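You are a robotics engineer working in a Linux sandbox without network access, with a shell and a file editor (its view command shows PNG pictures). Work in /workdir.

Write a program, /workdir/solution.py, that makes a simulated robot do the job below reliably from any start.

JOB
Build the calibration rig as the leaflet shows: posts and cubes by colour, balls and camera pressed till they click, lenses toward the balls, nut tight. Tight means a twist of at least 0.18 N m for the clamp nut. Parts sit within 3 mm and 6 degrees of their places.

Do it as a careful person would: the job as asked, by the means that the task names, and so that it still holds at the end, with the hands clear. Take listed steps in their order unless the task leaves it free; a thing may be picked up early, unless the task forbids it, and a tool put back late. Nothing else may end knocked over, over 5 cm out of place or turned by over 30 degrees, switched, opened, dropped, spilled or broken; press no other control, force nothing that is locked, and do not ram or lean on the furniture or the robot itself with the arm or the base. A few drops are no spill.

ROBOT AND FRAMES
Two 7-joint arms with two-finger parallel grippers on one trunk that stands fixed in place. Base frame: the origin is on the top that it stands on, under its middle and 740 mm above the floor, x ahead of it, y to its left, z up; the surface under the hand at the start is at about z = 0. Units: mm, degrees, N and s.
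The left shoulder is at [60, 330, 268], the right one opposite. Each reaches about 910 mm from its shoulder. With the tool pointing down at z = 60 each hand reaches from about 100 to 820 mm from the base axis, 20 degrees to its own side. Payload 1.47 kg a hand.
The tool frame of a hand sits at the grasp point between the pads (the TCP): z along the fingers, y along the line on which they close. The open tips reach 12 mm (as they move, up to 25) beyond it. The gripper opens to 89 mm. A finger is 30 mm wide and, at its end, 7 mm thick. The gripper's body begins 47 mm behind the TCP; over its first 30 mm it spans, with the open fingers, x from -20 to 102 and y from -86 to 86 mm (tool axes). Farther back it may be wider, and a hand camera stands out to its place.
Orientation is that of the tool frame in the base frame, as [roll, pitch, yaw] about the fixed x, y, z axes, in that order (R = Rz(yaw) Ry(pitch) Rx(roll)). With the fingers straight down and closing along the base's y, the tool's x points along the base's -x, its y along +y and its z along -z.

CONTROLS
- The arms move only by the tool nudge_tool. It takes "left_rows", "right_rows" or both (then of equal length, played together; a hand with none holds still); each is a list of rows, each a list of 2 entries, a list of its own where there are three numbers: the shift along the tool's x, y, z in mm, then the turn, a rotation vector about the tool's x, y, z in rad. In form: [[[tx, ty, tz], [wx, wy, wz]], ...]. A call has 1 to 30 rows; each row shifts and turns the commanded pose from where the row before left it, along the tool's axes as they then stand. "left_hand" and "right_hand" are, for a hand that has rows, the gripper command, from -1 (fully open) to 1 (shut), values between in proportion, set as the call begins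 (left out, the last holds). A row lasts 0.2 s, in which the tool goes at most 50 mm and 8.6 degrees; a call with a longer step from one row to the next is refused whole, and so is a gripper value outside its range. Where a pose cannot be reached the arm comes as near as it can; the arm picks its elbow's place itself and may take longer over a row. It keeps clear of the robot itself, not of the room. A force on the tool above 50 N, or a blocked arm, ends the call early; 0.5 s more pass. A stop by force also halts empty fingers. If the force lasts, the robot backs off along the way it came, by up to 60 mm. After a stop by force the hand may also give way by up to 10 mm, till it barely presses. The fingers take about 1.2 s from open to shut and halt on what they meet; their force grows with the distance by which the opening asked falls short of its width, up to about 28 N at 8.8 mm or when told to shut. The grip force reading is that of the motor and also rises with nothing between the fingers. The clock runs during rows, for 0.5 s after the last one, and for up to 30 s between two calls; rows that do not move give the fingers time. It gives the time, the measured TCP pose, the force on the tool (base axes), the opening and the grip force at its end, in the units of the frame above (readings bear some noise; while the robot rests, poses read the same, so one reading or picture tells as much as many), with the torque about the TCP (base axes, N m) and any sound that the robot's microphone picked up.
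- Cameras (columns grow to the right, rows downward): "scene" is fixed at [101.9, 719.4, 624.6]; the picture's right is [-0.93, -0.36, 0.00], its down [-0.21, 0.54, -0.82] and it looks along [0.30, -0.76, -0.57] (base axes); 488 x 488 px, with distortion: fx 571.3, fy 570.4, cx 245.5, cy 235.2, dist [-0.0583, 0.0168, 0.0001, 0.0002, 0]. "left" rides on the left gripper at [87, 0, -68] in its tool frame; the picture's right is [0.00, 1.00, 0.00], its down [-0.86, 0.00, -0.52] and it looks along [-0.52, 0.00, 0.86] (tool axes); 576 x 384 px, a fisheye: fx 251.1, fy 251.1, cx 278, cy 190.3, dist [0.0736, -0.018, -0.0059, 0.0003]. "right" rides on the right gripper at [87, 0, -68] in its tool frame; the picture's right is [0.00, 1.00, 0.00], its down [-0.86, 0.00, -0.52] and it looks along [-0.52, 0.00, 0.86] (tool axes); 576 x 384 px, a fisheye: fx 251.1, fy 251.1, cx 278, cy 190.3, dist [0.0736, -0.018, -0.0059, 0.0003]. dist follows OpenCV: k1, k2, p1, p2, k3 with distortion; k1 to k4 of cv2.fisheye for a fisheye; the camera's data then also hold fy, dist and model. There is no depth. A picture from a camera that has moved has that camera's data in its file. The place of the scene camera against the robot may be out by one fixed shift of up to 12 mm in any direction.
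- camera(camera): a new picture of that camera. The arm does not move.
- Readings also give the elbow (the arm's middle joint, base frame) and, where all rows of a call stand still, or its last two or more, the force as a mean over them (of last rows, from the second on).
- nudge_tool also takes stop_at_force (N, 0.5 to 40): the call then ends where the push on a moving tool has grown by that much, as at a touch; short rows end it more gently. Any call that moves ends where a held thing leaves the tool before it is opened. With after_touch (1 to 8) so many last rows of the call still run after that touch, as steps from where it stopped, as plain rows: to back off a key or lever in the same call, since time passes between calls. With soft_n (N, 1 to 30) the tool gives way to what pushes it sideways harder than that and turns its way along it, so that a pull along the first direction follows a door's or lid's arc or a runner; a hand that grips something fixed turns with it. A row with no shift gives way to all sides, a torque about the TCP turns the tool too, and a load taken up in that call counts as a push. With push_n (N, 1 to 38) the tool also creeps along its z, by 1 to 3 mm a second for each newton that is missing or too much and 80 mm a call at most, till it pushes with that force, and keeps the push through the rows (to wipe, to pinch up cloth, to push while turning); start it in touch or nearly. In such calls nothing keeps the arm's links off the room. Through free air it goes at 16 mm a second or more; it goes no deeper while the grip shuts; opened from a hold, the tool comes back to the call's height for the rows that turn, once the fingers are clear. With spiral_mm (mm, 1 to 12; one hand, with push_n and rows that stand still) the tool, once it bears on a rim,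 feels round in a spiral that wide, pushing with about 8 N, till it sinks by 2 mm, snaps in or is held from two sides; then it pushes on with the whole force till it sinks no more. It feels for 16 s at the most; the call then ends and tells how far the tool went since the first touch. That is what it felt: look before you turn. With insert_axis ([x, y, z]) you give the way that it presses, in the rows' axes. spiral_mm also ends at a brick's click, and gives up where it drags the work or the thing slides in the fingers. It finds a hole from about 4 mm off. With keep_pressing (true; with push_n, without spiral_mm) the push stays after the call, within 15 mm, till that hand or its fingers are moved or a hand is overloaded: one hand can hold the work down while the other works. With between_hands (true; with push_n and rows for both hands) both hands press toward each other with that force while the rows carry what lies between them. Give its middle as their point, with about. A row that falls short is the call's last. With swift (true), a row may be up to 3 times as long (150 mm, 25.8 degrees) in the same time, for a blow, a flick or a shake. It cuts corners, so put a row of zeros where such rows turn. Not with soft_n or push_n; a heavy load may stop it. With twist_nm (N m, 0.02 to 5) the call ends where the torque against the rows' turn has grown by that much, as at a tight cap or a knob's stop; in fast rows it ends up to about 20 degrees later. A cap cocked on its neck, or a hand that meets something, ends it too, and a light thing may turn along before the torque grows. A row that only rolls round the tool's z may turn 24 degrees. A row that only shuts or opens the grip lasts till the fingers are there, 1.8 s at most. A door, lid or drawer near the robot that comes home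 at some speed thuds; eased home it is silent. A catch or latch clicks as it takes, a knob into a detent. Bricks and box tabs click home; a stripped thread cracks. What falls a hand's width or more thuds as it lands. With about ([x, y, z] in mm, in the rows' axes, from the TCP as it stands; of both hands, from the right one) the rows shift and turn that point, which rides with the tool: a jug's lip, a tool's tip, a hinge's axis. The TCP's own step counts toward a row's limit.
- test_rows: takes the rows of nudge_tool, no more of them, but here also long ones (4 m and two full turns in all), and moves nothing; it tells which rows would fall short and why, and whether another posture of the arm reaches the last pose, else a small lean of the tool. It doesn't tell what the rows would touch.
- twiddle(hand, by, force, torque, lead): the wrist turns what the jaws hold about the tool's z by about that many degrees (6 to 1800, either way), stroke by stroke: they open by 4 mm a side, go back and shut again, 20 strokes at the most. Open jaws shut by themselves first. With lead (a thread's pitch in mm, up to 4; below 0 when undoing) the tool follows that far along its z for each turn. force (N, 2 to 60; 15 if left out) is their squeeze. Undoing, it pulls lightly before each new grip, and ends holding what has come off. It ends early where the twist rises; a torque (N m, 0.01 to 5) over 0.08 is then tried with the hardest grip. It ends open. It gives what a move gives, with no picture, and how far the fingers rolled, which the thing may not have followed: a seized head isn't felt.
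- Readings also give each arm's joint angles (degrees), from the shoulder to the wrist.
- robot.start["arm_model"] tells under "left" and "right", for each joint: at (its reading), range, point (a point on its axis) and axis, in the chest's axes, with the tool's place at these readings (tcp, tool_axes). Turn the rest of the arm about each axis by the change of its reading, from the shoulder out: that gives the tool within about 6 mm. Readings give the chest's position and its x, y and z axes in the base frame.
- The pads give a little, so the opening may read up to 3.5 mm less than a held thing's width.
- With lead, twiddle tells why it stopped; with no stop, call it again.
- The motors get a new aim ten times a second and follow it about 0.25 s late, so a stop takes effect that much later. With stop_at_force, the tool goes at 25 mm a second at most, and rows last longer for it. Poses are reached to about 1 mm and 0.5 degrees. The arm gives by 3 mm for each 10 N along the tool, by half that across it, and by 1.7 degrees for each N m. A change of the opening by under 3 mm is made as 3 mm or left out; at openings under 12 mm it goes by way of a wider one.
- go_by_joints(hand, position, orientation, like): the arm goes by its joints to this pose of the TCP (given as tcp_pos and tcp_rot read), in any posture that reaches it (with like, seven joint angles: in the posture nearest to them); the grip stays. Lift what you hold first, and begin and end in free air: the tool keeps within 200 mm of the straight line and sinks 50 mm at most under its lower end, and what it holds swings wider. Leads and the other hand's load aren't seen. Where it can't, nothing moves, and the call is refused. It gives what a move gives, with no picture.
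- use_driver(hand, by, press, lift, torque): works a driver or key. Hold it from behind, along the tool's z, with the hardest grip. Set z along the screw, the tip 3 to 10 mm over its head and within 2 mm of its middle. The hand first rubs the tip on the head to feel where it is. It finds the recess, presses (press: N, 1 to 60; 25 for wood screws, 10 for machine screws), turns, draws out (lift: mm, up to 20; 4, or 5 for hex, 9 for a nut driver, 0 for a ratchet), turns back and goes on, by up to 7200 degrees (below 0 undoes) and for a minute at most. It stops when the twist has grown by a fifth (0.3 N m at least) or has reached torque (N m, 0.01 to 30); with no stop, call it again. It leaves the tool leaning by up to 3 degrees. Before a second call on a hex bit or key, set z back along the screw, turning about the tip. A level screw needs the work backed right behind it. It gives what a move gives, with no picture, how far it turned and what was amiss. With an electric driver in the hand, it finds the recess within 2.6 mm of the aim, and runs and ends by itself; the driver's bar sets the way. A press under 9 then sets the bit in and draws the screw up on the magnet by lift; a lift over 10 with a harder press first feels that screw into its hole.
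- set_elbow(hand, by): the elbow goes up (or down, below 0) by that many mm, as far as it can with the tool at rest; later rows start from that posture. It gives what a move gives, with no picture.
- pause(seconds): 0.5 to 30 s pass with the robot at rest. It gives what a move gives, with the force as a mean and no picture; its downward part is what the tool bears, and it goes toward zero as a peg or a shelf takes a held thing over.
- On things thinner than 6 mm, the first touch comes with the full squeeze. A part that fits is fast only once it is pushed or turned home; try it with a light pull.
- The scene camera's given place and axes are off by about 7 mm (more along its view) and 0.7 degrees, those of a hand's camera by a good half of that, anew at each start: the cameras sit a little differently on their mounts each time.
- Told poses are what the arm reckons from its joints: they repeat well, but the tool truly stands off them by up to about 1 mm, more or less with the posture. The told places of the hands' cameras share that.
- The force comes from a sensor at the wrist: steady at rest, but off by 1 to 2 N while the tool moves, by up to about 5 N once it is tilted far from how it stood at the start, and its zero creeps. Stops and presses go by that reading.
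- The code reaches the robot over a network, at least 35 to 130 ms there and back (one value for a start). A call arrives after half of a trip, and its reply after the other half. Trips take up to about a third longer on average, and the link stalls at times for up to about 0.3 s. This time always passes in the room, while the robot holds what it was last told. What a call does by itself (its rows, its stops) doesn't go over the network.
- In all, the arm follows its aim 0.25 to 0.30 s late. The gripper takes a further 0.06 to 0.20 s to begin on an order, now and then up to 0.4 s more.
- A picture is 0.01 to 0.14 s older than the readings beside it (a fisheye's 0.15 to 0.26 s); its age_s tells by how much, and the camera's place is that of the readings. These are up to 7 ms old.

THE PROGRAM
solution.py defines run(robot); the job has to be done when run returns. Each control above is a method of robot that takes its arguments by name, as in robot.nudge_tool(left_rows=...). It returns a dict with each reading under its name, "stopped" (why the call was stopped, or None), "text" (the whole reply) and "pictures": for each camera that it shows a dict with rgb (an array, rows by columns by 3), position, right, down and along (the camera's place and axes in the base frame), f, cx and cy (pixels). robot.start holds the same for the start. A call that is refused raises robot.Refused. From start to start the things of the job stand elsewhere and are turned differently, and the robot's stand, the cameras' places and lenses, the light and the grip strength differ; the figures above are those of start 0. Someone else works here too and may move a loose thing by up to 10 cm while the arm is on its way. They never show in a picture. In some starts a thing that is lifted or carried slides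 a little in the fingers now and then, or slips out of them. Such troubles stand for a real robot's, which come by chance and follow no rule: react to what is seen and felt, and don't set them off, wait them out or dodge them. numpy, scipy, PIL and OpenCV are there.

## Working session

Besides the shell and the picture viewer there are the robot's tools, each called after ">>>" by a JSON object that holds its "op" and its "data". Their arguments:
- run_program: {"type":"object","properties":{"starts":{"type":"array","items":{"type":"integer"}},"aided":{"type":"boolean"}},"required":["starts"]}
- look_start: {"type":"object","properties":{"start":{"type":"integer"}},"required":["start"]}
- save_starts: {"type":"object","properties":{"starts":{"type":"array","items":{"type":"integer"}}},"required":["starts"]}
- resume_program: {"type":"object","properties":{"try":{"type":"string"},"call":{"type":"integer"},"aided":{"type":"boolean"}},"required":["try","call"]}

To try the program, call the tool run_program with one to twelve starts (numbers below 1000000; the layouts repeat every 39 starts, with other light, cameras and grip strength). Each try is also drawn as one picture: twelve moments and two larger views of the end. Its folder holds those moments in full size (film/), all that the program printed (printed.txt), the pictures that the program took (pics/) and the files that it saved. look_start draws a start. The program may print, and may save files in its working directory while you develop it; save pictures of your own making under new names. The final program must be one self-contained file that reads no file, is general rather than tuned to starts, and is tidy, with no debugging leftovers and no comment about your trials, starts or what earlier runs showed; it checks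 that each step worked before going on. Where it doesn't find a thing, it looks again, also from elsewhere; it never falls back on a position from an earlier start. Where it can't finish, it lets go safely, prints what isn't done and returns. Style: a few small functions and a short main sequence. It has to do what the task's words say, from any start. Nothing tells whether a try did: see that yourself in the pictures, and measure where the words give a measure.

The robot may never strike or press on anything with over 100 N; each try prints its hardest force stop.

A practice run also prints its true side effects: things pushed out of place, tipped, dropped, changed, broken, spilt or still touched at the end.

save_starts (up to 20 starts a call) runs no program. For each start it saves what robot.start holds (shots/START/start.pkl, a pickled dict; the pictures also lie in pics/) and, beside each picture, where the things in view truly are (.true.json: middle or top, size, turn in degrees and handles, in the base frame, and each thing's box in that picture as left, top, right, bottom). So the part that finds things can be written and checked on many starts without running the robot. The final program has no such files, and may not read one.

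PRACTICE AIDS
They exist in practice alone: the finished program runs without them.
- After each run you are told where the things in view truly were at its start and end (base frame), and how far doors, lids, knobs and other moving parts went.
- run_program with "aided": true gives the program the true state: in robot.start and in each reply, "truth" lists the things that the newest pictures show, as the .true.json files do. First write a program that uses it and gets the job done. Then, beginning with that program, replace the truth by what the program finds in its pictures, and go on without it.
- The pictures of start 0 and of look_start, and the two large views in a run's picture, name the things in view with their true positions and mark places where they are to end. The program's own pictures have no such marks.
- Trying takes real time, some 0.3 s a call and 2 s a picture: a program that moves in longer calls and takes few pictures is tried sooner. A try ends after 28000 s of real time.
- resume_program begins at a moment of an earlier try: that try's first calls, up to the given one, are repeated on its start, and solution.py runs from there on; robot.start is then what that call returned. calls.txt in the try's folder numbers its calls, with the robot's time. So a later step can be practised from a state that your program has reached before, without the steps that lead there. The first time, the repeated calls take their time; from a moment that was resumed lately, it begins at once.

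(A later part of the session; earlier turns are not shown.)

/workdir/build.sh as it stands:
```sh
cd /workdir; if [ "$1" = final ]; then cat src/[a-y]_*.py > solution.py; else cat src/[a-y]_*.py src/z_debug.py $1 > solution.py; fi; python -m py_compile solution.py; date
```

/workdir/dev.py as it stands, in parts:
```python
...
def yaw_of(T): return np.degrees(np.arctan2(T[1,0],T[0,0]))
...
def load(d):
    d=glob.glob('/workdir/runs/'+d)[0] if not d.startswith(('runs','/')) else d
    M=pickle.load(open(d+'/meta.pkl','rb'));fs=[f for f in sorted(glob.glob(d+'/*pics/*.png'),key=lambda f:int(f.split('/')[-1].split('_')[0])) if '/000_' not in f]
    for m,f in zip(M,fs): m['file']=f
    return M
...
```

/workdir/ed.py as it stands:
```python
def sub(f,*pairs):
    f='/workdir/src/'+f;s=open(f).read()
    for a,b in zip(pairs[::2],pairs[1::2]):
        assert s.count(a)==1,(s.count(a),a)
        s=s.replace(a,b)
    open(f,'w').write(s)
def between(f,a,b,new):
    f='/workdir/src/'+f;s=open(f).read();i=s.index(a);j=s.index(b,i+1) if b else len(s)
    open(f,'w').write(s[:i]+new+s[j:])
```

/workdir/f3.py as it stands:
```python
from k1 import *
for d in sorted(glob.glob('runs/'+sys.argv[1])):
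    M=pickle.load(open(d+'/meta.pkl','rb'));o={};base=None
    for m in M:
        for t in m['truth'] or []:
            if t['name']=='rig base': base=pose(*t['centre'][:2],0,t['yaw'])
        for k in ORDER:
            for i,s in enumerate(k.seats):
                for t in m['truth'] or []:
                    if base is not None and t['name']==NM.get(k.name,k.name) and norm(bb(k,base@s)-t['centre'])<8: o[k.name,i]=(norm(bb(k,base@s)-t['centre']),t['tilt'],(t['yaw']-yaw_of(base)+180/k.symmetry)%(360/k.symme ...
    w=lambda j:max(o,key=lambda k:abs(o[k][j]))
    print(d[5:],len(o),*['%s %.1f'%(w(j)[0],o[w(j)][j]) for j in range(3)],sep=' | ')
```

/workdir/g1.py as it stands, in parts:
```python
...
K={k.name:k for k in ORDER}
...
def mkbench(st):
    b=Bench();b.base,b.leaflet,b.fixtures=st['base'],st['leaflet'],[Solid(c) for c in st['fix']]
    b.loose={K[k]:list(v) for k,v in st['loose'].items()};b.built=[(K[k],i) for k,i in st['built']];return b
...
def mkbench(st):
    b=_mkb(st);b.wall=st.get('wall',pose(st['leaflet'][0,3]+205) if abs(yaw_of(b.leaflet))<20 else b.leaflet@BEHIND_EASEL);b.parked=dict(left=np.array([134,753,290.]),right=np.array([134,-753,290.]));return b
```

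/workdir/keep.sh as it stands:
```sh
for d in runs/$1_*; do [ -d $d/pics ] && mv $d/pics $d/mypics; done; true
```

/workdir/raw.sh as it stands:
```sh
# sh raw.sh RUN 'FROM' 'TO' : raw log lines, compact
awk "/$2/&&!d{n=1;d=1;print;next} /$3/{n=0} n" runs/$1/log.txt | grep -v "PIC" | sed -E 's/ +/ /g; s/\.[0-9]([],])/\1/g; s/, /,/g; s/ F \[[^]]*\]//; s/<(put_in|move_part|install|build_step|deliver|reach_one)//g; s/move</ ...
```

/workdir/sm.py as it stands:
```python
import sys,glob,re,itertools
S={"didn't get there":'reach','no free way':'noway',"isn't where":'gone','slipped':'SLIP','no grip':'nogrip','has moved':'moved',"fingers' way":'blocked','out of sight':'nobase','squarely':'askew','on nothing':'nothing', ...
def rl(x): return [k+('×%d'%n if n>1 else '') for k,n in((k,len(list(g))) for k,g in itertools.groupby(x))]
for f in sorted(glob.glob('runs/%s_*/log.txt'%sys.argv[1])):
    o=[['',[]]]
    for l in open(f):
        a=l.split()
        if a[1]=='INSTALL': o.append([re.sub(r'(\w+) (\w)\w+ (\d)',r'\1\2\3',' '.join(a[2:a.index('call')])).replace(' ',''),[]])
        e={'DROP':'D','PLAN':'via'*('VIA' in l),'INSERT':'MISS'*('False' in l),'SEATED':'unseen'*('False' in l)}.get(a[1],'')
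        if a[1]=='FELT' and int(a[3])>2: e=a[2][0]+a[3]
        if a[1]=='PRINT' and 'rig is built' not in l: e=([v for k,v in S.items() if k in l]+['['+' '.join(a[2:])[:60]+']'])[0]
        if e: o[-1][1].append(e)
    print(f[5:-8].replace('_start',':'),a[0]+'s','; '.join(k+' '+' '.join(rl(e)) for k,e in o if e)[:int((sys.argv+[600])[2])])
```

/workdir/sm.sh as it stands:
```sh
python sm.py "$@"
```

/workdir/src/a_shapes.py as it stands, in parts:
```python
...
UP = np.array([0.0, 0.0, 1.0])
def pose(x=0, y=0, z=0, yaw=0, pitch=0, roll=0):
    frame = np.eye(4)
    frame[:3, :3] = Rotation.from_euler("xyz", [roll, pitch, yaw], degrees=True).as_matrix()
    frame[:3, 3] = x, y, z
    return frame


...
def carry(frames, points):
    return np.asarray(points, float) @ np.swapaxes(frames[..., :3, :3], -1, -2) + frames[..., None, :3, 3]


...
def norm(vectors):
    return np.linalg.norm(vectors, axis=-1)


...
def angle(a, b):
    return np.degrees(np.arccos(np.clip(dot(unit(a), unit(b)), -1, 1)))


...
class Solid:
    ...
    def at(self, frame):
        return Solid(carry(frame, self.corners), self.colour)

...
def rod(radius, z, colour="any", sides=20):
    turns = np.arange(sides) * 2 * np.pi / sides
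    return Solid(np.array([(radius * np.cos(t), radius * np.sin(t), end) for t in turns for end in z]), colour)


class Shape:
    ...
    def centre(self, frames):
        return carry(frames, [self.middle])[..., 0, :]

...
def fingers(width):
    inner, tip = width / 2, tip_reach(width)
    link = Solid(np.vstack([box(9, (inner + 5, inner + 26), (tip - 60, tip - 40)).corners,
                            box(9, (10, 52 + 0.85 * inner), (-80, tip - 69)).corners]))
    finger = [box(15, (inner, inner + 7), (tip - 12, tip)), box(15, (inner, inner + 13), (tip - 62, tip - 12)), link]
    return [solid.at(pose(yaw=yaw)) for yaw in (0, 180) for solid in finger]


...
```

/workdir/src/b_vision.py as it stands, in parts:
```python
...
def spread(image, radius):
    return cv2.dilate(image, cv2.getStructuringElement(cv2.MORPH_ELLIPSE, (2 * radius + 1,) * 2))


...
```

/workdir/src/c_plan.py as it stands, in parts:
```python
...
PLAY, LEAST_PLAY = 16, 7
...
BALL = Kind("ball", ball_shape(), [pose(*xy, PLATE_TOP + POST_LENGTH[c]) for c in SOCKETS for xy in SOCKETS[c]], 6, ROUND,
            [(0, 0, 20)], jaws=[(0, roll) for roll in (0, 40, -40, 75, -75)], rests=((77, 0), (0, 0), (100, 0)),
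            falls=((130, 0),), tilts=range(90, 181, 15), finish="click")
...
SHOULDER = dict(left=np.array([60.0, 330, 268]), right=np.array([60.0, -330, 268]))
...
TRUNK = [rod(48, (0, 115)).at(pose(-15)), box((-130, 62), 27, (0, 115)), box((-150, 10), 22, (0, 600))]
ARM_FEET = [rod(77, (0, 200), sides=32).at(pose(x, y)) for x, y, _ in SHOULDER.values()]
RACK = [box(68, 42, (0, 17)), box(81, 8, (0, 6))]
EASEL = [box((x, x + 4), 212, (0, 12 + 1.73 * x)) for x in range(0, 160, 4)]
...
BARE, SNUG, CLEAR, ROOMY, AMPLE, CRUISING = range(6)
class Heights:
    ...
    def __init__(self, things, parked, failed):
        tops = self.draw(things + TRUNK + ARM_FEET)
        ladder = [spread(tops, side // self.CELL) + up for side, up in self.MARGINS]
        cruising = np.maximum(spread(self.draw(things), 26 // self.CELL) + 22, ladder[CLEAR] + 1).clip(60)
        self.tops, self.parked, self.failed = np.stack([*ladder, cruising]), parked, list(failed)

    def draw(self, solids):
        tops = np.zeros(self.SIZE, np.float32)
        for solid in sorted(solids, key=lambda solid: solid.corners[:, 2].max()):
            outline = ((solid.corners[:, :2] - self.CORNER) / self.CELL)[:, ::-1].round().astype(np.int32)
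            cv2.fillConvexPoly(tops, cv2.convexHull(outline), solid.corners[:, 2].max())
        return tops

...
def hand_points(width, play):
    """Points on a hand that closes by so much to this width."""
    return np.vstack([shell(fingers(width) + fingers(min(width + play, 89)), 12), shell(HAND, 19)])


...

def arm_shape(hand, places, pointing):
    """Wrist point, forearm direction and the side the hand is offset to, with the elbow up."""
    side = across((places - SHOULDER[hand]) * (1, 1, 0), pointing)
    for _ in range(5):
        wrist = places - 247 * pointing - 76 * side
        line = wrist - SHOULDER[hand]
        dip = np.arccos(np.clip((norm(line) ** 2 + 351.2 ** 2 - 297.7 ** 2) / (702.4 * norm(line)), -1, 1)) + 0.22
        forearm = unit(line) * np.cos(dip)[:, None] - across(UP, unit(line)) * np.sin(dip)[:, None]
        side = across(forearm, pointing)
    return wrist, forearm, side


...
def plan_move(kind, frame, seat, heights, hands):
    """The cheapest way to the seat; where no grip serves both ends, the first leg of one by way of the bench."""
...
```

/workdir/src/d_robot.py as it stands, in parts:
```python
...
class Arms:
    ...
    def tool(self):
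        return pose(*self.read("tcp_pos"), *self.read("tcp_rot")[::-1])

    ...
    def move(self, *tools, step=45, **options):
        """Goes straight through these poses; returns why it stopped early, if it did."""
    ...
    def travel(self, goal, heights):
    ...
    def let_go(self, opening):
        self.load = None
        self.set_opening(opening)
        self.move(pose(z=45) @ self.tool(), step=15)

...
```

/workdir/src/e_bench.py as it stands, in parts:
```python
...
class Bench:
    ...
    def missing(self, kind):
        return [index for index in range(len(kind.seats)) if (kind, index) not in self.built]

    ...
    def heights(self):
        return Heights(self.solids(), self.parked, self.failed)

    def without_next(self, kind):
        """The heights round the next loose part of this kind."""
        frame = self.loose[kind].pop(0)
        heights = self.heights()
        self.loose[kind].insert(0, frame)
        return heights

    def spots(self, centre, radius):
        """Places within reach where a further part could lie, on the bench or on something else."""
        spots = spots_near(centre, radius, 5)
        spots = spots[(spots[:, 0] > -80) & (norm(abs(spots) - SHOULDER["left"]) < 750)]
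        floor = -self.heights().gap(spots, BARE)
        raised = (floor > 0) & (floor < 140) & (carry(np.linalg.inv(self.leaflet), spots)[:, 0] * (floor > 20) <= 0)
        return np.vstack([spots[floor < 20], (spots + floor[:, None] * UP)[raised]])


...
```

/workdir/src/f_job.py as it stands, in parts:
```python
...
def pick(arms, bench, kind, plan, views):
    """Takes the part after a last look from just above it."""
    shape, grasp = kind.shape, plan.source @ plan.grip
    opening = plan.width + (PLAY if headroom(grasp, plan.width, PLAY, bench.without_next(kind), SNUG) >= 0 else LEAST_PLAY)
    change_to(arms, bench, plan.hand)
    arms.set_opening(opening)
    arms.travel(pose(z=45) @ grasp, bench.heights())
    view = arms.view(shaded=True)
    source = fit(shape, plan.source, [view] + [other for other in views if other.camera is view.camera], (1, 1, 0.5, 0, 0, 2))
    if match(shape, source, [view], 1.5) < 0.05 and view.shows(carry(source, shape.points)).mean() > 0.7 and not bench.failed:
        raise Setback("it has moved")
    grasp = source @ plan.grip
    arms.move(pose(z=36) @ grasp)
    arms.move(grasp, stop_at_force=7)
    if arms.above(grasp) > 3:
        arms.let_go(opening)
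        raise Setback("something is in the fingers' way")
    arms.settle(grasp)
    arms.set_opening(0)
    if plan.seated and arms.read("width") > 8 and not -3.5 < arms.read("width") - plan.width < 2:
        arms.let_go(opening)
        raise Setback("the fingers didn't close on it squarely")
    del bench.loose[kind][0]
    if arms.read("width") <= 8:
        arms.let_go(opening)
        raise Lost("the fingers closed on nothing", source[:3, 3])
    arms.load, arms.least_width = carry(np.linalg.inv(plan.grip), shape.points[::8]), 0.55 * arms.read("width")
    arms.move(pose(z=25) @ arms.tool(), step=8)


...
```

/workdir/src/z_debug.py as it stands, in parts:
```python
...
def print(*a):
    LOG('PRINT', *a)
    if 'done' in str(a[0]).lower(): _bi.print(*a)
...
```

>>> {"op": "run_program", "data": {"starts": [61,47,46,48,49,50,52,53,54,55,56], "aided": true}}

```text
start 61: the program ran to its end; ended at 2414 s after 1381 calls; force stops 0; side effects: none; picture: runs/031_start61/film.png
truly, at the start (base frame, mm): rig base middle [271.0, -123.0, 17.0], turned -4.0 degrees; red post middle [342.0, -392.0, 29.0], turned -90.0 degrees; yellow post middle [342.0, -288.0, 39.0], turned -90.0 degrees; blue post middle [398.0, -340.0, 49.0], turned -90.0 degrees; red post middle [342.0, -340.0, 29.0], turned -90.0 degrees; blue post middle [398.0, -392.0, 49.0], turned -90.0 degrees; yellow post middle [398.0, -288.0, 39.0], turned -90.0 degrees; green tag cube middle [330.0, 5.0, 17.0], turned -96.0 degrees; orange tag cube middle [129.0, 184.0, 17.0], turned -28.0 degrees; camera mast middle [410.0, 120.0, 66.0], turned -90.0 degrees; camera bracket middle [387.0, 200.0, 9.0], turned 133.0 degrees; marker ball middle [37.0, -198.0, 11.0],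 turned 92.0 degrees; marker ball middle [222.0, -340.0, 19.0], turned -90.0 degrees; marker ball middle [14.0, -254.0, 11.0], turned 77.0 degrees; marker ball middle [278.0, -288.0, 19.0], turned -90.0 degrees; marker ball middle [278.0, -340.0, 19.0], turned -90.0 degrees
truly, at the end (base frame, mm): rig base middle [271.0, -123.0, 17.0], turned -4.0 degrees; red post middle [387.0, -91.0, 38.0], turned -100.0 degrees; yellow post middle [250.0, -63.0, 48.0], turned -57.0 degrees; blue post middle [381.0, -171.0, 58.0], turned -106.0 degrees; red post middle [243.0, -179.0, 38.0], turned -22.0 degrees; blue post middle [320.0, -68.0, 58.0], turned -37.0 degrees; yellow post middle [312.0, -183.0, 48.0], turned -60.0 degrees; green tag cube middle [178.0, -171.0, 29.0], turned 175.0 degrees; orange tag cube middle [186.0, -60.0, 29.0], turned -4.0 degrees; camera mast middle [164.0, -114.0, 75.0], turned -4.0 degrees; camera bracket middle [387.0, 200.0, 9.0], turned 133.0 degrees; marker ball middle [312.0, -183.0, 93.0], turned -133.0 degrees; marker ball middle [320.0, -68.0, 113.0], turned -93.0 degrees; marker ball middle [9.0, -271.0, 11.0], turned 86.0 degrees; marker ball middle [243.0, -179.0, 73.0], turned -45.0 degrees; marker ball middle [250.0, -63.0, 93.0], turned -92.0 degrees
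Not done (a part didn't go in): ball, bracket, nut, camera

start 47: the program ran to its end; ended at 2520 s after 1412 calls; force stops 0; side effects: none; picture: runs/031_start47/film.png
truly, at the start (base frame, mm): rig base middle [358.0, 227.0, 17.0], turned -97.0 degrees; red post middle [342.0, -92.0, 29.0], turned -90.0 degrees; yellow post middle [342.0, 12.0, 39.0], turned -90.0 degrees; blue post middle [398.0, -40.0, 49.0], turned -90.0 degrees; red post middle [342.0, -40.0, 29.0], turned -90.0 degrees; blue post middle [398.0, -92.0, 49.0], turned -90.0 degrees; yellow post middle [398.0, 12.0, 39.0], turned -90.0 degrees; green tag cube middle [189.0, 356.0, 17.0], turned -42.0 degrees; orange tag cube middle [120.0, 582.0, 17.0], turned -28.0 degrees; camera mast middle [410.0, 420.0, 66.0], turned -90.0 degrees; camera bracket middle [340.0, 556.0, 9.0], turned -124.0 degrees; marker ball middle [132.0, 190.0, 11.0], turned -102.0 degrees; marker ball middle [4.0, 97.0, 11.0], turned -67.0 degrees; marker ball middle [118.0, -153.0, 11.0], turned 107.0 degrees; marker ball middle [223.0, 154.0, 11.0], turned -139.0 degrees; marker ball middle [278.0, -40.0, 19.0], turned -90.0 degrees
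truly, at the end (base frame, mm): rig base middle [358.0, 227.0, 17.0], turned -97.0 degrees; red post middle [304.0, 260.0, 38.0], turned -133.0 degrees; yellow post middle [419.0, 245.0, 48.0], turned 52.0 degrees; blue post middle [304.0, 120.0, 58.0], turned -85.0 degrees; red post middle [384.0, 110.0, 38.0], turned -165.0 degrees; yellow post middle [295.0, 190.0, 48.0], turned -69.0 degrees; green tag cube middle [314.0, 324.0, 29.0], turned 173.0 degrees; orange tag cube middle [424.0, 309.0, 29.0], turned 173.0 degrees; camera mast middle [371.0, 333.0, 75.0], turned -97.0 degrees; camera bracket middle [369.0, 311.0, 123.0], turned -97.0 degrees; marker ball middle [295.0, 190.0, 93.0], turned -22.0 degrees; marker ball middle [410.0, 175.0, 113.0], turned 157.0 degrees; marker ball middle [304.0, 120.0, 113.0], turned -140.0 degrees; marker ball middle [419.0, 245.0, 93.0], turned -172.0 degrees; marker ball middle [304.0, 260.0, 73.0], turned -125.0 degrees; marker ball middle [384.0, 110.0, 73.0], turned -157.0 degrees
Done: the rig is built.

start 46: the program ran to its end; ended at 1918 s after 1042 calls; force stops 0; side effects: none; picture: runs/031_start46/film.png
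truly, at the start (base frame, mm): rig base middle [332.0, -14.0, 17.0], turned 164.0 degrees; red post middle [342.0, -342.0, 29.0], turned -90.0 degrees; yellow post middle [342.0, -238.0, 39.0], turned -90.0 degrees; blue post middle [398.0, -290.0, 49.0], turned -90.0 degrees; red post middle [342.0, -290.0, 29.0], turned -90.0 degrees; blue post middle [398.0, -342.0, 49.0], turned -90.0 degrees; yellow post middle [398.0, -238.0, 39.0], turned -90.0 degrees; green tag cube middle [125.0, 54.0, 17.0], turned 22.0 degrees; orange tag cube middle [109.0, 188.0, 17.0], turned -119.0 degrees; camera mast middle [410.0, 170.0, 66.0], turned -90.0 degrees; camera bracket middle [364.0, 248.0, 9.0], turned 117.0 degrees; marker ball middle [214.0, -177.0, 11.0], turned 23.0 degrees; marker ball middle [222.0, -290.0, 19.0], turned -90.0 degrees; marker ball middle [115.0, -224.0, 11.0], turned 42.0 degrees; marker ball middle [278.0, -238.0, 19.0], turned -90.0 degrees; marker ball middle [278.0, -290.0, 19.0], turned -90.0 degrees
truly, at the end (base frame, mm): rig base middle [332.0, -14.0, 17.0], turned 164.0 degrees; red post middle [371.0, 35.0, 38.0], turned -5.0 degrees; yellow post middle [340.0, -77.0, 48.0], turned -176.0 degrees; blue post middle [272.0, -58.0, 58.0], turned 65.0 degrees; red post middle [212.0, -22.0, 38.0], turned 53.0 degrees; blue post middle [234.0, 54.0, 58.0], turned -38.0 degrees; yellow post middle [304.0, 54.0, 48.0], turned 6.0 degrees; green tag cube middle [434.0, 15.0, 29.0], turned 74.0 degrees; orange tag cube middle [404.0, -92.0, 29.0], turned 165.0 degrees; camera mast middle [434.0, -43.0, 75.0], turned -106.0 degrees; camera bracket middle [413.0, -37.0, 123.0], turned 164.0 degrees; marker ball middle [340.0, -77.0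, 93.0], turned -169.0 degrees; marker ball middle [234.0, 54.0, 113.0], turned -123.0 degrees; marker ball middle [304.0, 54.0, 93.0], turned 90.0 degrees; marker ball middle [272.0, -58.0, 113.0], turned -69.0 degrees; marker ball middle [371.0, 35.0, 73.0], turned -105.0 degrees
Done: the rig is built.

start 48: the program ran to its end; ended at 1750 s after 998 calls; force stops 0; side effects: none; picture: runs/031_start48/film.png
truly, at the start (base frame, mm): rig base middle [424.0, 27.0, 17.0], turned 4.0 degrees; red post middle [392.0, -292.0, 29.0], turned -90.0 degrees; yellow post middle [392.0, -188.0, 39.0], turned -90.0 degrees; blue post middle [448.0, -240.0, 49.0], turned -90.0 degrees; red post middle [392.0, -240.0, 29.0], turned -90.0 degrees; blue post middle [448.0, -292.0, 49.0], turned -90.0 degrees; yellow post middle [448.0, -188.0, 39.0], turned -90.0 degrees; green tag cube middle [269.0, 230.0, 17.0], turned -80.0 degrees; orange tag cube middle [200.0, 302.0, 17.0], turned -33.0 degrees; camera mast middle [460.0, 220.0, 66.0], turned -90.0 degrees; camera bracket middle [184.0, 142.0, 9.0], turned -89.0 degrees; marker ball middle [154.0, -58.0, 11.0], turned -145.0 degrees; marker ball middle [272.0, -240.0, 19.0], turned -90.0 degrees; marker ball middle [159.0, -208.0, 11.0], turned 134.0 degrees; marker ball middle [326.0, -111.0, 11.0], turned -172.0 degrees; marker ball middle [328.0, -240.0, 19.0], turned -90.0 degrees
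truly, at the end (base frame, mm): rig base middle [424.0, 27.0, 17.0], turned 4.0 degrees; red post middle [403.0, -33.0, 38.0], turned -80.0 degrees; yellow post middle [395.0, 84.0, 48.0], turned 5.0 degrees; blue post middle [464.0, 88.0, 58.0], turned -8.0 degrees; red post middle [533.0, 75.0, 38.0], turned 140.0 degrees; blue post middle [539.0, -4.0, 58.0], turned -76.0 degrees; yellow post middle [473.0, -27.0, 48.0], turned -100.0 degrees; green tag cube middle [338.0, -35.0, 29.0], turned -176.0 degrees; orange tag cube middle [330.0, 77.0, 29.0], turned 4.0 degrees; camera mast middle [318.0, 20.0, 75.0], turned -176.0 degrees; camera bracket middle [340.0, 22.0, 123.0], turned 4.0 degrees; marker ball middle [533.0, 75.0, 73.0], turned 5.0 degrees; marker ball middle [539.0, -4.0, 113.0], turned -161.0 degrees; marker ball middle [403.0, -33.0, 73.0], turned -156.0 degrees; marker ball middle [395.0, 84.0, 93.0], turned -12.0 degrees; marker ball middle [464.0, 88.0, 113.0], turned -98.0 degrees
Done: the rig is built.

start 49: the program ran to its end; ended at 1672 s after 941 calls; force stops 0; side effects: none; picture: runs/031_start49/film.png
truly, at the start (base frame, mm): rig base middle [387.0, 132.0, 17.0], turned -88.0 degrees; red post middle [392.0, -192.0, 29.0], turned -90.0 degrees; yellow post middle [392.0, -88.0, 39.0], turned -90.0 degrees; blue post middle [448.0, -140.0, 49.0], turned -90.0 degrees; red post middle [392.0, -140.0, 29.0], turned -90.0 degrees; blue post middle [448.0, -192.0, 49.0], turned -90.0 degrees; yellow post middle [448.0, -88.0, 39.0], turned -90.0 degrees; green tag cube middle [240.0, 96.0, 17.0], turned -167.0 degrees; orange tag cube middle [169.0, 244.0, 17.0], turned 119.0 degrees; camera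 mast middle [460.0, 320.0, 66.0], turned -90.0 degrees; camera bracket middle [383.0, 434.0, 9.0], turned 65.0 degrees; marker ball middle [143.0, -71.0, 11.0], turned -121.0 degrees; marker ball middle [230.0, -53.0, 11.0], turned -69.0 degrees; marker ball middle [162.0, -185.0, 11.0], turned -7.0 degrees; marker ball middle [254.0, -1.0, 11.0], turned -144.0 degrees; marker ball middle [328.0, -140.0, 19.0], turned -90.0 degrees
truly, at the end (base frame, mm): rig base middle [387.0, 132.0, 17.0], turned -88.0 degrees; red post middle [432.0, 20.0, 38.0], turned -54.0 degrees; yellow post middle [444.0, 159.0, 48.0], turned -6.0 degrees; blue post middle [447.0, 89.0, 58.0], turned 9.0 degrees; red post middle [328.0, 154.0, 38.0], turned -76.0 degrees; blue post middle [351.0, 17.0, 58.0], turned -71.0 degrees; yellow post middle [331.0, 85.0, 48.0], turned -101.0 degrees; green tag cube middle [327.0, 220.0, 29.0], turned 2.0 degrees; orange tag cube middle [439.0, 224.0, 29.0], turned -178.0 degrees; camera mast middle [383.0, 239.0, 75.0], turned -88.0 degrees; camera bracket middle [384.0, 216.0, 123.0], turned -88.0 degrees; marker ball middle [328.0, 154.0, 73.0], turned 119.0 degrees; marker ball middle [444.0, 159.0, 93.0], turned -42.0 degrees; marker ball middle [447.0, 89.0, 113.0], turned -111.0 degrees; marker ball middle [432.0, 20.0, 73.0], turned -162.0 degrees; marker ball middle [331.0, 85.0, 93.0], turned -89.0 degrees
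Done: the rig is built.

start 50: the program ran to its end; ended at 3649 s after 2037 calls; force stops 0; side effects: none; picture: runs/031_start50/film.png
truly, at the start (base frame, mm): rig base middle [462.0, -91.0, 17.0], turned -93.0 degrees; red post middle [392.0, -392.0, 29.0], turned -90.0 degrees; yellow post middle [392.0, -288.0, 39.0], turned -90.0 degrees; blue post middle [448.0, -340.0, 49.0], turned -90.0 degrees; red post middle [392.0, -340.0, 29.0], turned -90.0 degrees; blue post middle [448.0, -392.0, 49.0], turned -90.0 degrees; yellow post middle [448.0, -288.0, 39.0], turned -90.0 degrees; green tag cube middle [268.0, 77.0, 17.0], turned 0.0 degrees; orange tag cube middle [348.0, 295.0, 17.0], turned 22.0 degrees; camera mast middle [460.0, 120.0, 66.0], turned -90.0 degrees; camera bracket middle [133.0, 7.0, 9.0], turned 39.0 degrees; marker ball middle [246.0, -99.0, 11.0], turned -26.0 degrees; marker ball middle [272.0, -340.0, 19.0], turned -90.0 degrees; marker ball middle [216.0, -441.0, 11.0], turned 101.0 degrees; marker ball middle [323.0, -216.0, 11.0], turned 38.0 degrees; marker ball middle [328.0, -340.0, 19.0], turned -90.0 degrees
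truly, at the end (base frame, mm): rig base middle [462.0, -91.0, 17.0], turned -93.0 degrees; red post middle [495.0, -207.0, 38.0], turned -73.0 degrees; yellow post middle [401.0, -133.0, 48.0], turned 42.0 degrees; blue post middle [517.0, -140.0, 58.0], turned -172.0 degrees; red post middle [405.0, -64.0, 38.0], turned -55.0 degrees; blue post middle [415.0, -202.0, 58.0], turned -92.0 degrees; yellow post middle [521.0, -69.0, 48.0], turned 38.0 degrees; green tag cube middle [411.0, 1.0, 29.0], turned 177.0 degrees; orange tag cube middle [523.0, -5.0, 29.0], turned -3.0 degrees; camera mast middle [468.0, 15.0, 75.0], turned -3.0 degrees; camera bracket middle [466.0, -8.0, 123.0], turned -94.0 degrees; marker ball middle [521.0, -69.0, 93.0], turned 116.0 degrees; marker ball middle [415.0, -202.0, 113.0], turned 2.0 degrees; marker ball middle [405.0, -64.0, 73.0], turned -168.0 degrees; marker ball middle [495.0, -207.0, 73.0], turned 173.0 degrees; marker ball middle [401.0, -133.0, 93.0], turned -49.0 degrees
Done: the rig is built.

start 52: the program ran to its end; ended at 1681 s after 969 calls; force stops 0; side effects: none; picture: runs/031_start52/film.png
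truly, at the start (base frame, mm): rig base middle [332.0, 50.0, 17.0], turned -154.0 degrees; red post middle [392.0, -242.0, 29.0], turned -90.0 degrees; yellow post middle [392.0, -138.0, 39.0], turned -90.0 degrees; blue post middle [448.0, -190.0, 49.0], turned -90.0 degrees; red post middle [392.0, -190.0, 29.0], turned -90.0 degrees; blue post middle [448.0, -242.0, 49.0], turned -90.0 degrees; yellow post middle [448.0, -138.0, 39.0], turned -90.0 degrees; green tag cube middle [239.0, 273.0, 17.0], turned 179.0 degrees; orange tag cube middle [395.0, 312.0, 17.0], turned -174.0 degrees; camera mast middle [460.0, 270.0, 66.0], turned -90.0 degrees; camera bracket middle [558.0, 388.0, 9.0], turned -68.0 degrees; marker ball middle [156.0, -203.0, 11.0], turned 78.0 degrees; marker ball middle [136.0, -88.0, 11.0], turned 14.0 degrees; marker ball middle [162.0, -284.0, 11.0], turned 46.0 degrees; marker ball middle [328.0, -138.0, 19.0], turned -90.0 degrees; marker ball middle [328.0, -190.0, 19.0], turned -90.0 degrees
truly, at the end (base frame, mm): rig base middle [332.0, 50.0, 17.0], turned -154.0 degrees; red post middle [329.0, 112.0, 38.0], turned -19.0 degrees; yellow post middle [380.0, 8.0, 48.0], turned -152.0 degrees; blue post middle [317.0, -22.0, 58.0], turned -167.0 degrees; red post middle [247.0, -36.0, 38.0], turned -171.0 degrees; blue post middle [213.0, 37.0, 58.0], turned 74.0 degrees; yellow post middle [266.0, 82.0, 48.0], turned -53.0 degrees; green tag cube middle [388.0, 139.0, 29.0], turned 26.0 degrees; orange tag cube middle [437.0, 38.0, 29.0], turned 116.0 degrees; camera mast middle [428.0, 96.0, 75.0], turned -154.0 degrees; camera bracket middle [407.0, 87.0, 123.0], turned -154.0 degrees; marker ball middle [266.0, 82.0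, 93.0], turned -152.0 degrees; marker ball middle [317.0, -22.0, 113.0], turned -168.0 degrees; marker ball middle [380.0, 8.0, 93.0], turned -133.0 degrees; marker ball middle [329.0, 112.0, 73.0], turned -42.0 degrees; marker ball middle [247.0, -36.0, 73.0], turned -61.0 degrees
Done: the rig is built.

start 53: the program ran to its end; ended at 2018 s after 1103 calls; force stops 0; side effects: none; picture: runs/031_start53/film.png
truly, at the start (base frame, mm): rig base middle [283.0, 115.0, 17.0], turned 5.0 degrees; red post middle [292.0, -242.0, 29.0], turned -90.0 degrees; yellow post middle [292.0, -138.0, 39.0], turned -90.0 degrees; blue post middle [348.0, -190.0, 49.0], turned -90.0 degrees; red post middle [292.0, -190.0, 29.0], turned -90.0 degrees; blue post middle [348.0, -242.0, 49.0], turned -90.0 degrees; yellow post middle [348.0, -138.0, 39.0], turned -90.0 degrees; green tag cube middle [36.0, 152.0, 17.0], turned 54.0 degrees; orange tag cube middle [275.0, 410.0, 17.0], turned -96.0 degrees; camera mast middle [360.0, 270.0, 66.0], turned -90.0 degrees; camera bracket middle [112.0, 447.0, 9.0], turned -71.0 degrees; marker ball middle [105.0, 47.0, 11.0], turned -108.0 degrees; marker ball middle [67.0, -225.0, 11.0], turned -75.0 degrees; marker ball middle [232.0, -312.0, 11.0], turned -17.0 degrees; marker ball middle [228.0, -138.0, 19.0], turned -90.0 degrees; marker ball middle [228.0, -190.0, 19.0], turned -90.0 degrees
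truly, at the end (base frame, mm): rig base middle [283.0, 115.0, 17.0], turned 5.0 degrees; red post middle [392.0, 165.0, 38.0], turned 158.0 degrees; yellow post middle [253.0, 171.0, 48.0], turned -51.0 degrees; blue post middle [399.0, 85.0, 58.0], turned -85.0 degrees; red post middle [263.0, 55.0, 38.0], turned 10.0 degrees; blue post middle [323.0, 177.0, 58.0], turned 21.0 degrees; yellow post middle [333.0, 61.0, 48.0], turned -70.0 degrees; green tag cube middle [198.0, 52.0, 29.0], turned 5.0 degrees; orange tag cube middle [189.0, 163.0, 29.0], turned -84.0 degrees; camera mast middle [177.0, 106.0, 75.0], turned -175.0 degrees; camera bracket middle [199.0, 108.0, 123.0], turned 4.0 degrees; marker ball middle [392.0, 165.0, 73.0], turned -8.0 degrees; marker ball middle [323.0, 177.0, 113.0], turned 164.0 degrees; marker ball middle [399.0, 85.0, 113.0], turned 94.0 degrees; marker ball middle [263.0, 55.0, 73.0], turned -16.0 degrees; marker ball middle [253.0, 171.0, 93.0], turned -85.0 degrees
Done: the rig is built.

start 54: the program ran to its end; ended at 1573 s after 887 calls; force stops 0; side effects: none; picture: runs/031_start54/film.png
truly, at the start (base frame, mm): rig base middle [378.0, -30.0, 17.0], turned -89.0 degrees; red post middle [392.0, -342.0, 29.0], turned -90.0 degrees; yellow post middle [392.0, -238.0, 39.0], turned -90.0 degrees; blue post middle [448.0, -290.0, 49.0], turned -90.0 degrees; red post middle [392.0, -290.0, 29.0], turned -90.0 degrees; blue post middle [448.0, -342.0, 49.0], turned -90.0 degrees; yellow post middle [448.0, -238.0, 39.0], turned -90.0 degrees; green tag cube middle [192.0, 198.0, 17.0], turned 147.0 degrees; orange tag cube middle [192.0, 289.0, 17.0], turned -114.0 degrees; camera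 mast middle [460.0, 170.0, 66.0], turned -90.0 degrees; camera bracket middle [210.0, -59.0, 9.0], turned 116.0 degrees; marker ball middle [188.0, -190.0, 11.0], turned 78.0 degrees; marker ball middle [113.0, -200.0, 11.0], turned 25.0 degrees; marker ball middle [326.0, -460.0, 11.0], turned 145.0 degrees; marker ball middle [328.0, -238.0, 19.0], turned -90.0 degrees; marker ball middle [490.0, -225.0, 11.0], turned 35.0 degrees
truly, at the end (base frame, mm): rig base middle [378.0, -30.0, 17.0], turned -89.0 degrees; red post middle [320.0, -6.0, 38.0], turned 39.0 degrees; yellow post middle [321.0, -76.0, 48.0], turned -120.0 degrees; blue post middle [437.0, -75.0, 58.0], turned -10.0 degrees; red post middle [420.0, -143.0, 38.0], turned -31.0 degrees; blue post middle [340.0, -144.0, 58.0], turned -85.0 degrees; yellow post middle [436.0, -5.0, 48.0], turned -70.0 degrees; green tag cube middle [321.0, 59.0, 29.0], turned 1.0 degrees; orange tag cube middle [433.0, 60.0, 29.0], turned -179.0 degrees; camera mast middle [377.0, 76.0, 75.0], turned -179.0 degrees; camera bracket middle [377.0, 54.0, 123.0], turned -89.0 degrees; marker ball middle [320.0, -6.0, 73.0], turned 75.0 degrees; marker ball middle [436.0, -5.0, 93.0], turned -128.0 degrees; marker ball middle [340.0, -144.0, 113.0], turned -176.0 degrees; marker ball middle [420.0, -143.0, 73.0], turned -103.0 degrees; marker ball middle [321.0, -76.0, 93.0], turned 62.0 degrees
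Done: the rig is built.

start 55: the program ran to its end; ended at 1596 s after 923 calls; force stops 0; side effects: none; picture: runs/031_start55/film.png
truly, at the start (base frame, mm): rig base middle [396.0, 16.0, 17.0], turned -172.0 degrees; red post middle [392.0, -242.0, 29.0], turned -90.0 degrees; yellow post middle [392.0, -138.0, 39.0], turned -90.0 degrees; blue post middle [448.0, -190.0, 49.0], turned -90.0 degrees; red post middle [392.0, -190.0, 29.0], turned -90.0 degrees; blue post middle [448.0, -242.0, 49.0], turned -90.0 degrees; yellow post middle [448.0, -138.0, 39.0], turned -90.0 degrees; green tag cube middle [269.0, 249.0, 17.0], turned 96.0 degrees; orange tag cube middle [374.0, 342.0, 17.0], turned -41.0 degrees; camera mast middle [460.0, 270.0, 66.0], turned -90.0 degrees; camera bracket middle [485.0, 372.0, 9.0], turned -159.0 degrees; marker ball middle [181.0, -156.0, 11.0], turned -62.0 degrees; marker ball middle [272.0, -190.0, 19.0], turned -90.0 degrees; marker ball middle [120.0, -191.0, 11.0], turned -91.0 degrees; marker ball middle [328.0, -138.0, 19.0], turned -90.0 degrees; marker ball middle [328.0, -190.0, 19.0], turned -90.0 degrees
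truly, at the end (base frame, mm): rig base middle [396.0, 16.0, 17.0], turned -173.0 degrees; red post middle [413.0, 76.0, 38.0], turned 16.0 degrees; yellow post middle [344.0, 67.0, 48.0], turned -106.0 degrees; blue post middle [278.0, 41.0, 58.0], turned -93.0 degrees; red post middle [289.0, -39.0, 38.0], turned 169.0 degrees; blue post middle [359.0, -48.0, 58.0], turned -79.0 degrees; yellow post middle [428.0, -39.0, 48.0], turned -57.0 degrees; green tag cube middle [478.0, 83.0, 29.0], turned -173.0 degrees; orange tag cube middle [492.0, -28.0, 29.0], turned -83.0 degrees; camera mast middle [501.0, 30.0, 75.0], turned -173.0 degrees; camera bracket middle [479.0, 27.0, 123.0], turned -173.0 degrees; marker ball middle [344.0, 67.0, 93.0], turned -159.0 degrees; marker ball middle [413.0, 76.0, 73.0], turned -159.0 degrees; marker ball middle [359.0, -48.0, 113.0], turned 151.0 degrees; marker ball middle [289.0, -39.0, 73.0], turned -132.0 degrees; marker ball middle [428.0, -39.0, 93.0], turned -179.0 degrees
Done: the rig is built.

start 56: the program ran to its end; ended at 1825 s after 1035 calls; force stops 0; side effects: none; picture: runs/031_start56/film.png
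truly, at the start (base frame, mm): rig base middle [398.0, -66.0, 17.0], turned -68.0 degrees; red post middle [590.0, -318.0, 29.0], turned -45.0 degrees; yellow post middle [516.0, -245.0, 39.0], turned -45.0 degrees; blue post middle [593.0, -242.0, 49.0], turned -45.0 degrees; red post middle [553.0, -281.0, 29.0], turned -45.0 degrees; blue post middle [629.0, -279.0, 49.0], turned -45.0 degrees; yellow post middle [556.0, -205.0, 39.0], turned -45.0 degrees; green tag cube middle [168.0, -151.0, 17.0], turned 26.0 degrees; orange tag cube middle [41.0, -121.0, 17.0], turned -65.0 degrees; camera mast middle [276.0, 92.0, 66.0], turned -45.0 degrees; camera bracket middle [123.0, 35.0, 9.0], turned -124.0 degrees; marker ball middle [270.0, -341.0, 11.0], turned -153.0 degrees; marker ball middle [468.0, -366.0, 19.0], turned -45.0 degrees; marker ball middle [393.0, -492.0, 11.0], turned 78.0 degrees; marker ball middle [471.0, -290.0, 19.0], turned -45.0 degrees; marker ball middle [508.0, -327.0, 19.0], turned -45.0 degrees
truly, at the end (base frame, mm): rig base middle [398.0, -67.0, 17.0], turned -68.0 degrees; red post middle [335.0, -65.0, 38.0], turned -21.0 degrees; yellow post middle [361.0, -130.0, 48.0], turned -27.0 degrees; blue post middle [403.0, -186.0, 58.0], turned 94.0 degrees; red post middle [477.0, -156.0, 38.0], turned 85.0 degrees; blue post middle [468.0, -86.0, 58.0], turned 85.0 degrees; yellow post middle [442.0, -22.0, 48.0], turned -10.0 degrees; green tag cube middle [312.0, -5.0, 29.0], turned -158.0 degrees; orange tag cube middle [416.0, 38.0, 29.0], turned -158.0 degrees; camera mast middle [358.0, 32.0, 75.0], turned -68.0 degrees; camera bracket middle [366.0, 11.0, 123.0], turned -68.0 degrees; marker ball middle [335.0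, -65.0, 73.0], turned -172.0 degrees; marker ball middle [477.0, -156.0, 73.0], turned -25.0 degrees; marker ball middle [361.0, -130.0, 93.0], turned 66.0 degrees; marker ball middle [442.0, -22.0, 93.0], turned -1.0 degrees; marker ball middle [403.0, -186.0, 113.0], turned 87.0 degrees
Done: the rig is built.
```

```bash
cd /workdir; sh keep.sh 031; sh sm.sh 031; OMP_NUM_THREADS=1 python f3.py '031*' | awk -F'|' '{printf "%s|%s|%s;", $3,$4,$5}'
```

```text
031:46 2253s ball0 via; ball2 p6; ball3 via; nut0 p3; camera0 gone
031:47 2830s ball2 via; ball3 via; ball4 via noway via; camera0 noclick p3
031:48 2113s ball0 via
031:49 2010s ball4 via
031:50 3724s greenc0 SLIP; ball0 p20; ball1 p6; ball3 gone; ball5 gone p4; nut0 gone p3; camera0 SLIP p25 MISS p18
031:52 2007s ball2 via; ball4 via
031:53 2333s ball0 via p3; ball3 via; ball4 via; ball5 via p3
031:54 1921s ball2 via; nut0 p3
031:55 1931s ball3 via; ball4 via
031:56 2216s ball0 p5; ball3 p20; ball5 gone
031:61 2798s ball3 via; ball5 [ball: it was pushed out of a tight spot]×5; ball5 [ball: it was pushed out of a tight spot] nogrip×4; ball5 nogrip×5 [Not done (a part didn't go in): ball, bracket, nut, camera]
 ball 1.9 | mast 0.0 | orange cube 1.0; ball 1.6 | mast 0.0 | mast 0.0; ball 1.5 | mast 0.0 | mast 0.0; ball 1.5 | mast 0.0 | mast 0.0; ball 1.8 | mast 0.0 | bracket -1.0; ball 1.6 | mast 0.0 | mast -1.0; ball 1.1 | mast 0.0 | mast 1.0; ball 1.5 | mast 0.0 | mast 1.0; ball 1.9 | mast 0.0 | bracket -1.0; ball 1.3 | mast 0.0 | bracket -1.0; green cube 1.7 | mast 0.0 | green cube -1.0;
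```

```bash
cd /workdir && awk '/INSTALL ball 5/{n=1} n' runs/031_start61/log.txt | grep -E 'SEEN|PLAN|move<shove|PRINT' | sed -E 's/ +/ /g; s/ J \[[^]]*\]//; s/<(put_in|move_part|install|build_step|deliver|reach_one)//g; s/right hand out of reach, approached as far as the arm can//; s/np.float64//' | cut -c1-250 | head -34
```

```text
1374 SEEN ball [ -1.7 -250.1 7.8] [164.7 -77.6 -0. ] 0.44 truth-est [ 1.5 1.3 -1. ] yaw 77.0 tilt 77
1392 PLAN SHOVE ((27.904720689275408), 'right') ['[ -40.7 -242.3 72.4] [ 135. 35. -180.]', '[ -20.4 -262.6 31.5] [ 135. 35. -180.]', '[ 29.1 -213.1 31.5] [ 135. 35. -180.]']
1405 #703 move<shove r t1102 [-28.0, -254.8, 47.0] [179.9, 35.0, 135.2] F [-0.7, -0.1, 0.2] w 0.0 : row 2 (row 2: the arm would meet the robot's body; short by 18.0 mm and 0.0 degrees)
1406 #704 move<shove r t1103 [-38.2, -245.1, 68.1] [179.9, 34.9, 135.2] F [-0.7, 0.1, 0.0] w 0.0 
1406 PRINT ball: it was pushed out of a tight spot
1475 SEEN ball [ -1.7 -250.2 7.7] [165.1 -77.2 -0. ] 0.41 truth-est [ 1.5 1.2 -1.1] yaw 77.0 tilt 77
1519 SEEN ball [ -1.8 -250. 7.9] [164.2 -77.8 0. ] 0.46 truth-est [ 1.6 1.4 -1. ] yaw 77.0 tilt 77
1531 PLAN SHOVE ((45.348789874909656), 'right') ['[ -40.8 -242.3 72.4] [ 135. 35. -180.]', '[ -20.5 -262.6 31.5] [ 135. 35. -180.]', '[ 29. -213.1 31.5] [ 135. 35. -180.]']
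1542 #766 move<shove r t1222 [-28.4, -254.9, 47.1] [179.8, 34.9, 134.6] F [-0.3, -0.4, 0.3] w 0.0 : row 2 (row 2: the arm would meet the robot's body; short by 19.0 mm and 0.0 degrees)
1543 #767 move<shove r t1222 [-38.7, -244.4, 67.8] [179.8, 34.8, 134.6] F [-0.2, -0.1, 0.2] w 0.0 
1543 PRINT ball: it was pushed out of a tight spot
1609 SEEN ball [ -1.9 -250.2 7.7] [165.7 -77.2 -0. ] 0.47 truth-est [ 1.7 1.1 -1.1] yaw 77.0 tilt 77
1649 SEEN ball [ -1.8 -250. 7.6] [164.4 -77.1 0. ] 0.45 truth-est [ 1.6 1.3 -1.1] yaw 77.0 tilt 77
1658 PLAN SHOVE ((52.35128987222147), 'right') ['[ -60.6 -262. 68.1] [-135. 25. -145.]', '[ -28.1 -270.1 31. ] [-135. 25. -145.]', '[ 21.4 -220.6 31. ] [-135. 25. -145.]']
1672 #830 move<shove r t1344 [-28.4, -270.6, 31.0] [-145.0, 24.9, -135.0] F [-0.3, -0.3, 0.7] w 0.0 : row 3 (row 3: the arm would meet the robot's body; short by 35.0 mm and 0.0 degrees)
1673 #831 move<shove r t1345 [-45.2, -266.3, 49.3] [-145.1, 24.9, -135.0] F [-0.2, -0.2, 0.4] w 0.0 
1673 PRINT ball: it was pushed out of a tight spot
1757 SEEN ball [ -1.8 -250.2 7.9] [165.1 -77.9 -0. ] 0.54 truth-est [ 1.5 1.2 -1. ] yaw 77.0 tilt 77
1796 SEEN ball [ -1.9 -250.1 7.7] [164.6 -77.5 0. ] 0.47 truth-est [ 1.7 1.3 -1. ] yaw 77.0 tilt 77
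1805 PLAN SHOVE ((62.712654162151644), 'right') ['[ -40.9 -242.3 72.4] [ 135. 35. -180.]', '[ -20.7 -262.6 31.5] [ 135. 35. -180.]', '[ 28.8 -213.1 31.5] [ 135. 35. -180.]']
1818 #908 move<shove r t1491 [-28.5, -255.5, 47.2] [-179.9, 34.9, 135.1] F [0.4, -0.5, 0.3] w 0.0 : row 2 (row 2: the arm would meet the robot's body; short by 19.0 mm and 0.0 degrees)
1819 #909 move<shove r t1492 [-38.2, -244.8, 67.7] [-179.9, 34.8, 135.1] F [0.1, -0.2, 0.3] w 0.0 
1819 PRINT ball: it was pushed out of a tight spot
1881 SEEN ball [ -1.9 -249.8 7.8] [164.3 -76.8 0. ] 0.47 truth-est [ 1.8 1.1 -1.3] yaw 77.0 tilt 77
1920 SEEN ball [ -2.2 -249.5 12.3] [ -16.3 -89.2 -180. ] 0.33 truth-est [ 1.6 1. -1. ] yaw 77.0 tilt 77
1929 PLAN SHOVE ((68.98815898468024), 'right') ['[ -42.2 -243.5 67.8] [ 45. -0. 145.]', '[ -21.9 -263.7 26.9] [ 45. -0. 145.]', '[ 27.6 -214.2 26.9] [ 45. -0. 145.]']
1943 #973 move<shove r t1613 [-25.1, -261.5, 32.5] [145.1, 0.1, 45.0] F [0.1, -0.4, 0.6] w 0.0 : row 2 (row 2: the arm would meet the robot's body; short by 6.0 mm and 0.0 degrees)
1944 #974 move<shove r t1614 [-34.6, -251.0, 52.6] [145.2, 0.1, 45.0] F [0.5, -0.6, 0.4] w 0.0 
1944 PRINT ball: it was pushed out of a tight spot
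2088 SEEN ball [ -1.7 -250.2 7.8] [165.1 -77.6 0. ] 0.43 truth-est [ 1.4 1.2 -1. ] yaw 77.0 tilt 77
2134 SEEN ball [ -1.9 -250.2 7.6] [165.4 -77.1 0. ] 0.51 truth-est [ 1.6 1.1 -1.1] yaw 77.0 tilt 77
2144 PLAN SHOVE ((72.25138822082117), 'right') ['[ 0.6 -207.1 68.9] [103.5 31.3 150.3]', '[ 29.9 -223.3 31.8] [103.5 31.3 150.3]', '[ -30.7 -258.3 31.8] [103.5 31.3 150.3]']
2159 #1091 move<shove r t1824 [1.9, -239.0, 32.0] [150.8, 31.5, 103.9] F [0.2, -0.7, 0.5] w 0.0 STOP stopped in row 4 (right hand): the force on the tool changed by as much as was asked; the 
2159 #1092 move<shove r t1825 [-12.6, -230.8, 50.4] [150.6, 31.5, 103.8] F [0.5, -0.7, 0.1] w 0.0 
```

```bash
cd /workdir && python - <<'E'
from ed import *
sub('c_plan.py','''ARM_FEET = [rod(77, (0, 200), sides=32).at(pose(x, y)) for x, y, _ in SHOULDER.values()]
''','''ARM_FEET = [rod(60, (0, 200), sides=32).at(pose(x + ahead, y)) for x, y, _ in SHOULDER.values() for ahead in (-24, 0, 15)]
''','''        cruising = np.maximum(spread(self.draw(things), 26 // self.CELL) + 22, ladder[CLEAR] + 1).clip(60)
        self.tops, self.parked, self.failed = np.stack([*ladder, cruising]), parked, list(failed)
''','''        cruising = np.max([spread(self.draw(things), 26 // self.CELL) + 22, ladder[CLEAR] + 1,
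                           spread(self.draw(ARM_FEET), 14 // self.CELL)], 0).clip(60)
        self.tops, self.parked, self.failed = np.stack([*ladder, cruising]), parked, list(failed)
''','for roll in (0, 40, -40, 75, -75)]','for roll in (0, 40, -40, 60, -60, 80, -80)]',
'''def arm_shape(''','''def raised(tool, height):
    """The pose so much higher; beside an arm's foot, which bulges, it lies straight back along the fingers."""
    beside = min(norm((tool[:3, 3] - shoulder)[:2]) for shoulder in SHOULDER.values()) < 135
    return tool @ pose(z=height / tool[2, 2]) if beside else pose(z=height) @ tool


def arm_shape(''')
sub('e_bench.py','''        raised = (floor > 0)''','''        ledge = (floor > 0)''','[raised]','[ledge]')
sub('d_robot.py','self.move(pose(z=45) @ self.tool(), step=15)','self.move(raised(self.tool(), 45), step=15)')
sub('f_job.py','arms.travel(pose(z=45) @ grasp, bench.heights())','arms.travel(raised(grasp, 45), bench.heights())',
'arms.move(pose(z=36) @ grasp)','arms.move(raised(grasp, 36))','arms.move(pose(z=25) @ arms.tool(), step=8)','arms.move(raised(arms.tool(), 30), step=8)')
E
sh build.sh; awk 'length>130{print FILENAME": "FNR": "length}' src/[a-y]*.py
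cat > q1.py <<'E'
from k1 import *
import time
def cap(P):
    Q=P-(60,-330,55);Q[:,0]-=np.clip(Q[:,0],-24,15);return norm(Q).min()-72
for r,kind,xy in (('029_start61','ball',(14,-254)),('031_start61','ball',(14,-254)),('025_start24','ball',(152,-274)),('023_start12','ball',(107,-245)),('023_start14','ball',(67,-225)),('023_start13','ball',(162,-284))):
    d='runs/'+r;E=pickle.load(open(d+'/ev.pkl','rb'));k=K[kind]
    e=[e for e in E if e['what']=='seen' and e['kind']==kind and norm(k.shape.centre(e['frame'])[:2]-xy)<8][0];b=mkbench(e['state']);b.wall=pose(795);o=[];t=time.time()
    for n in range(2):
        p=plan_move(k,b.loose[k][0],b.base@k.seats[b.missing(k)[0]],b.without_next(k),['right','left']);g=p.source@p.grip;b.failed.append(g)
        o.append('%s %s %.1f w%.0f tilt%.0f yaw%.0f gap%.0f'%(p.hand[0],'seat' if p.seated else 'via',p.cost,p.width,angle(g[:3,2],-UP),yaw_of(g),cap(carry(g,hand_points(p.width,PLAY)))))
    print(r[9:],xy,' | '.join(o),'%.0fs'%(time.time()-t))
E
OMP_NUM_THREADS=1 python q1.py
```

```text
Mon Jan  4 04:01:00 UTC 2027
61 (14, -254) r seat inf w24 tilt103 yaw166 gap-20 | r seat inf w24 tilt103 yaw166 gap-20 24s
61 (14, -254) r seat inf w24 tilt102 yaw165 gap-20 | r seat inf w24 tilt102 yaw165 gap-20 21s
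24 (152, -274) r seat 5.8 w24 tilt35 yaw-7 gap-1 | r via 15.2 w33 tilt27 yaw58 gap12 11s
12 (107, -245) r seat 5.4 w24 tilt35 yaw49 gap4 | r via 21.1 w30 tilt39 yaw81 gap3 10s
14 (67, -225) r via 11.0 w33 tilt33 yaw75 gap11 | r via 18.6 w30 tilt39 yaw160 gap2 25s
13 (162, -284) r seat 7.8 w24 tilt37 yaw-45 gap-6 | r via 11.0 w33 tilt35 yaw40 gap9 19s
```

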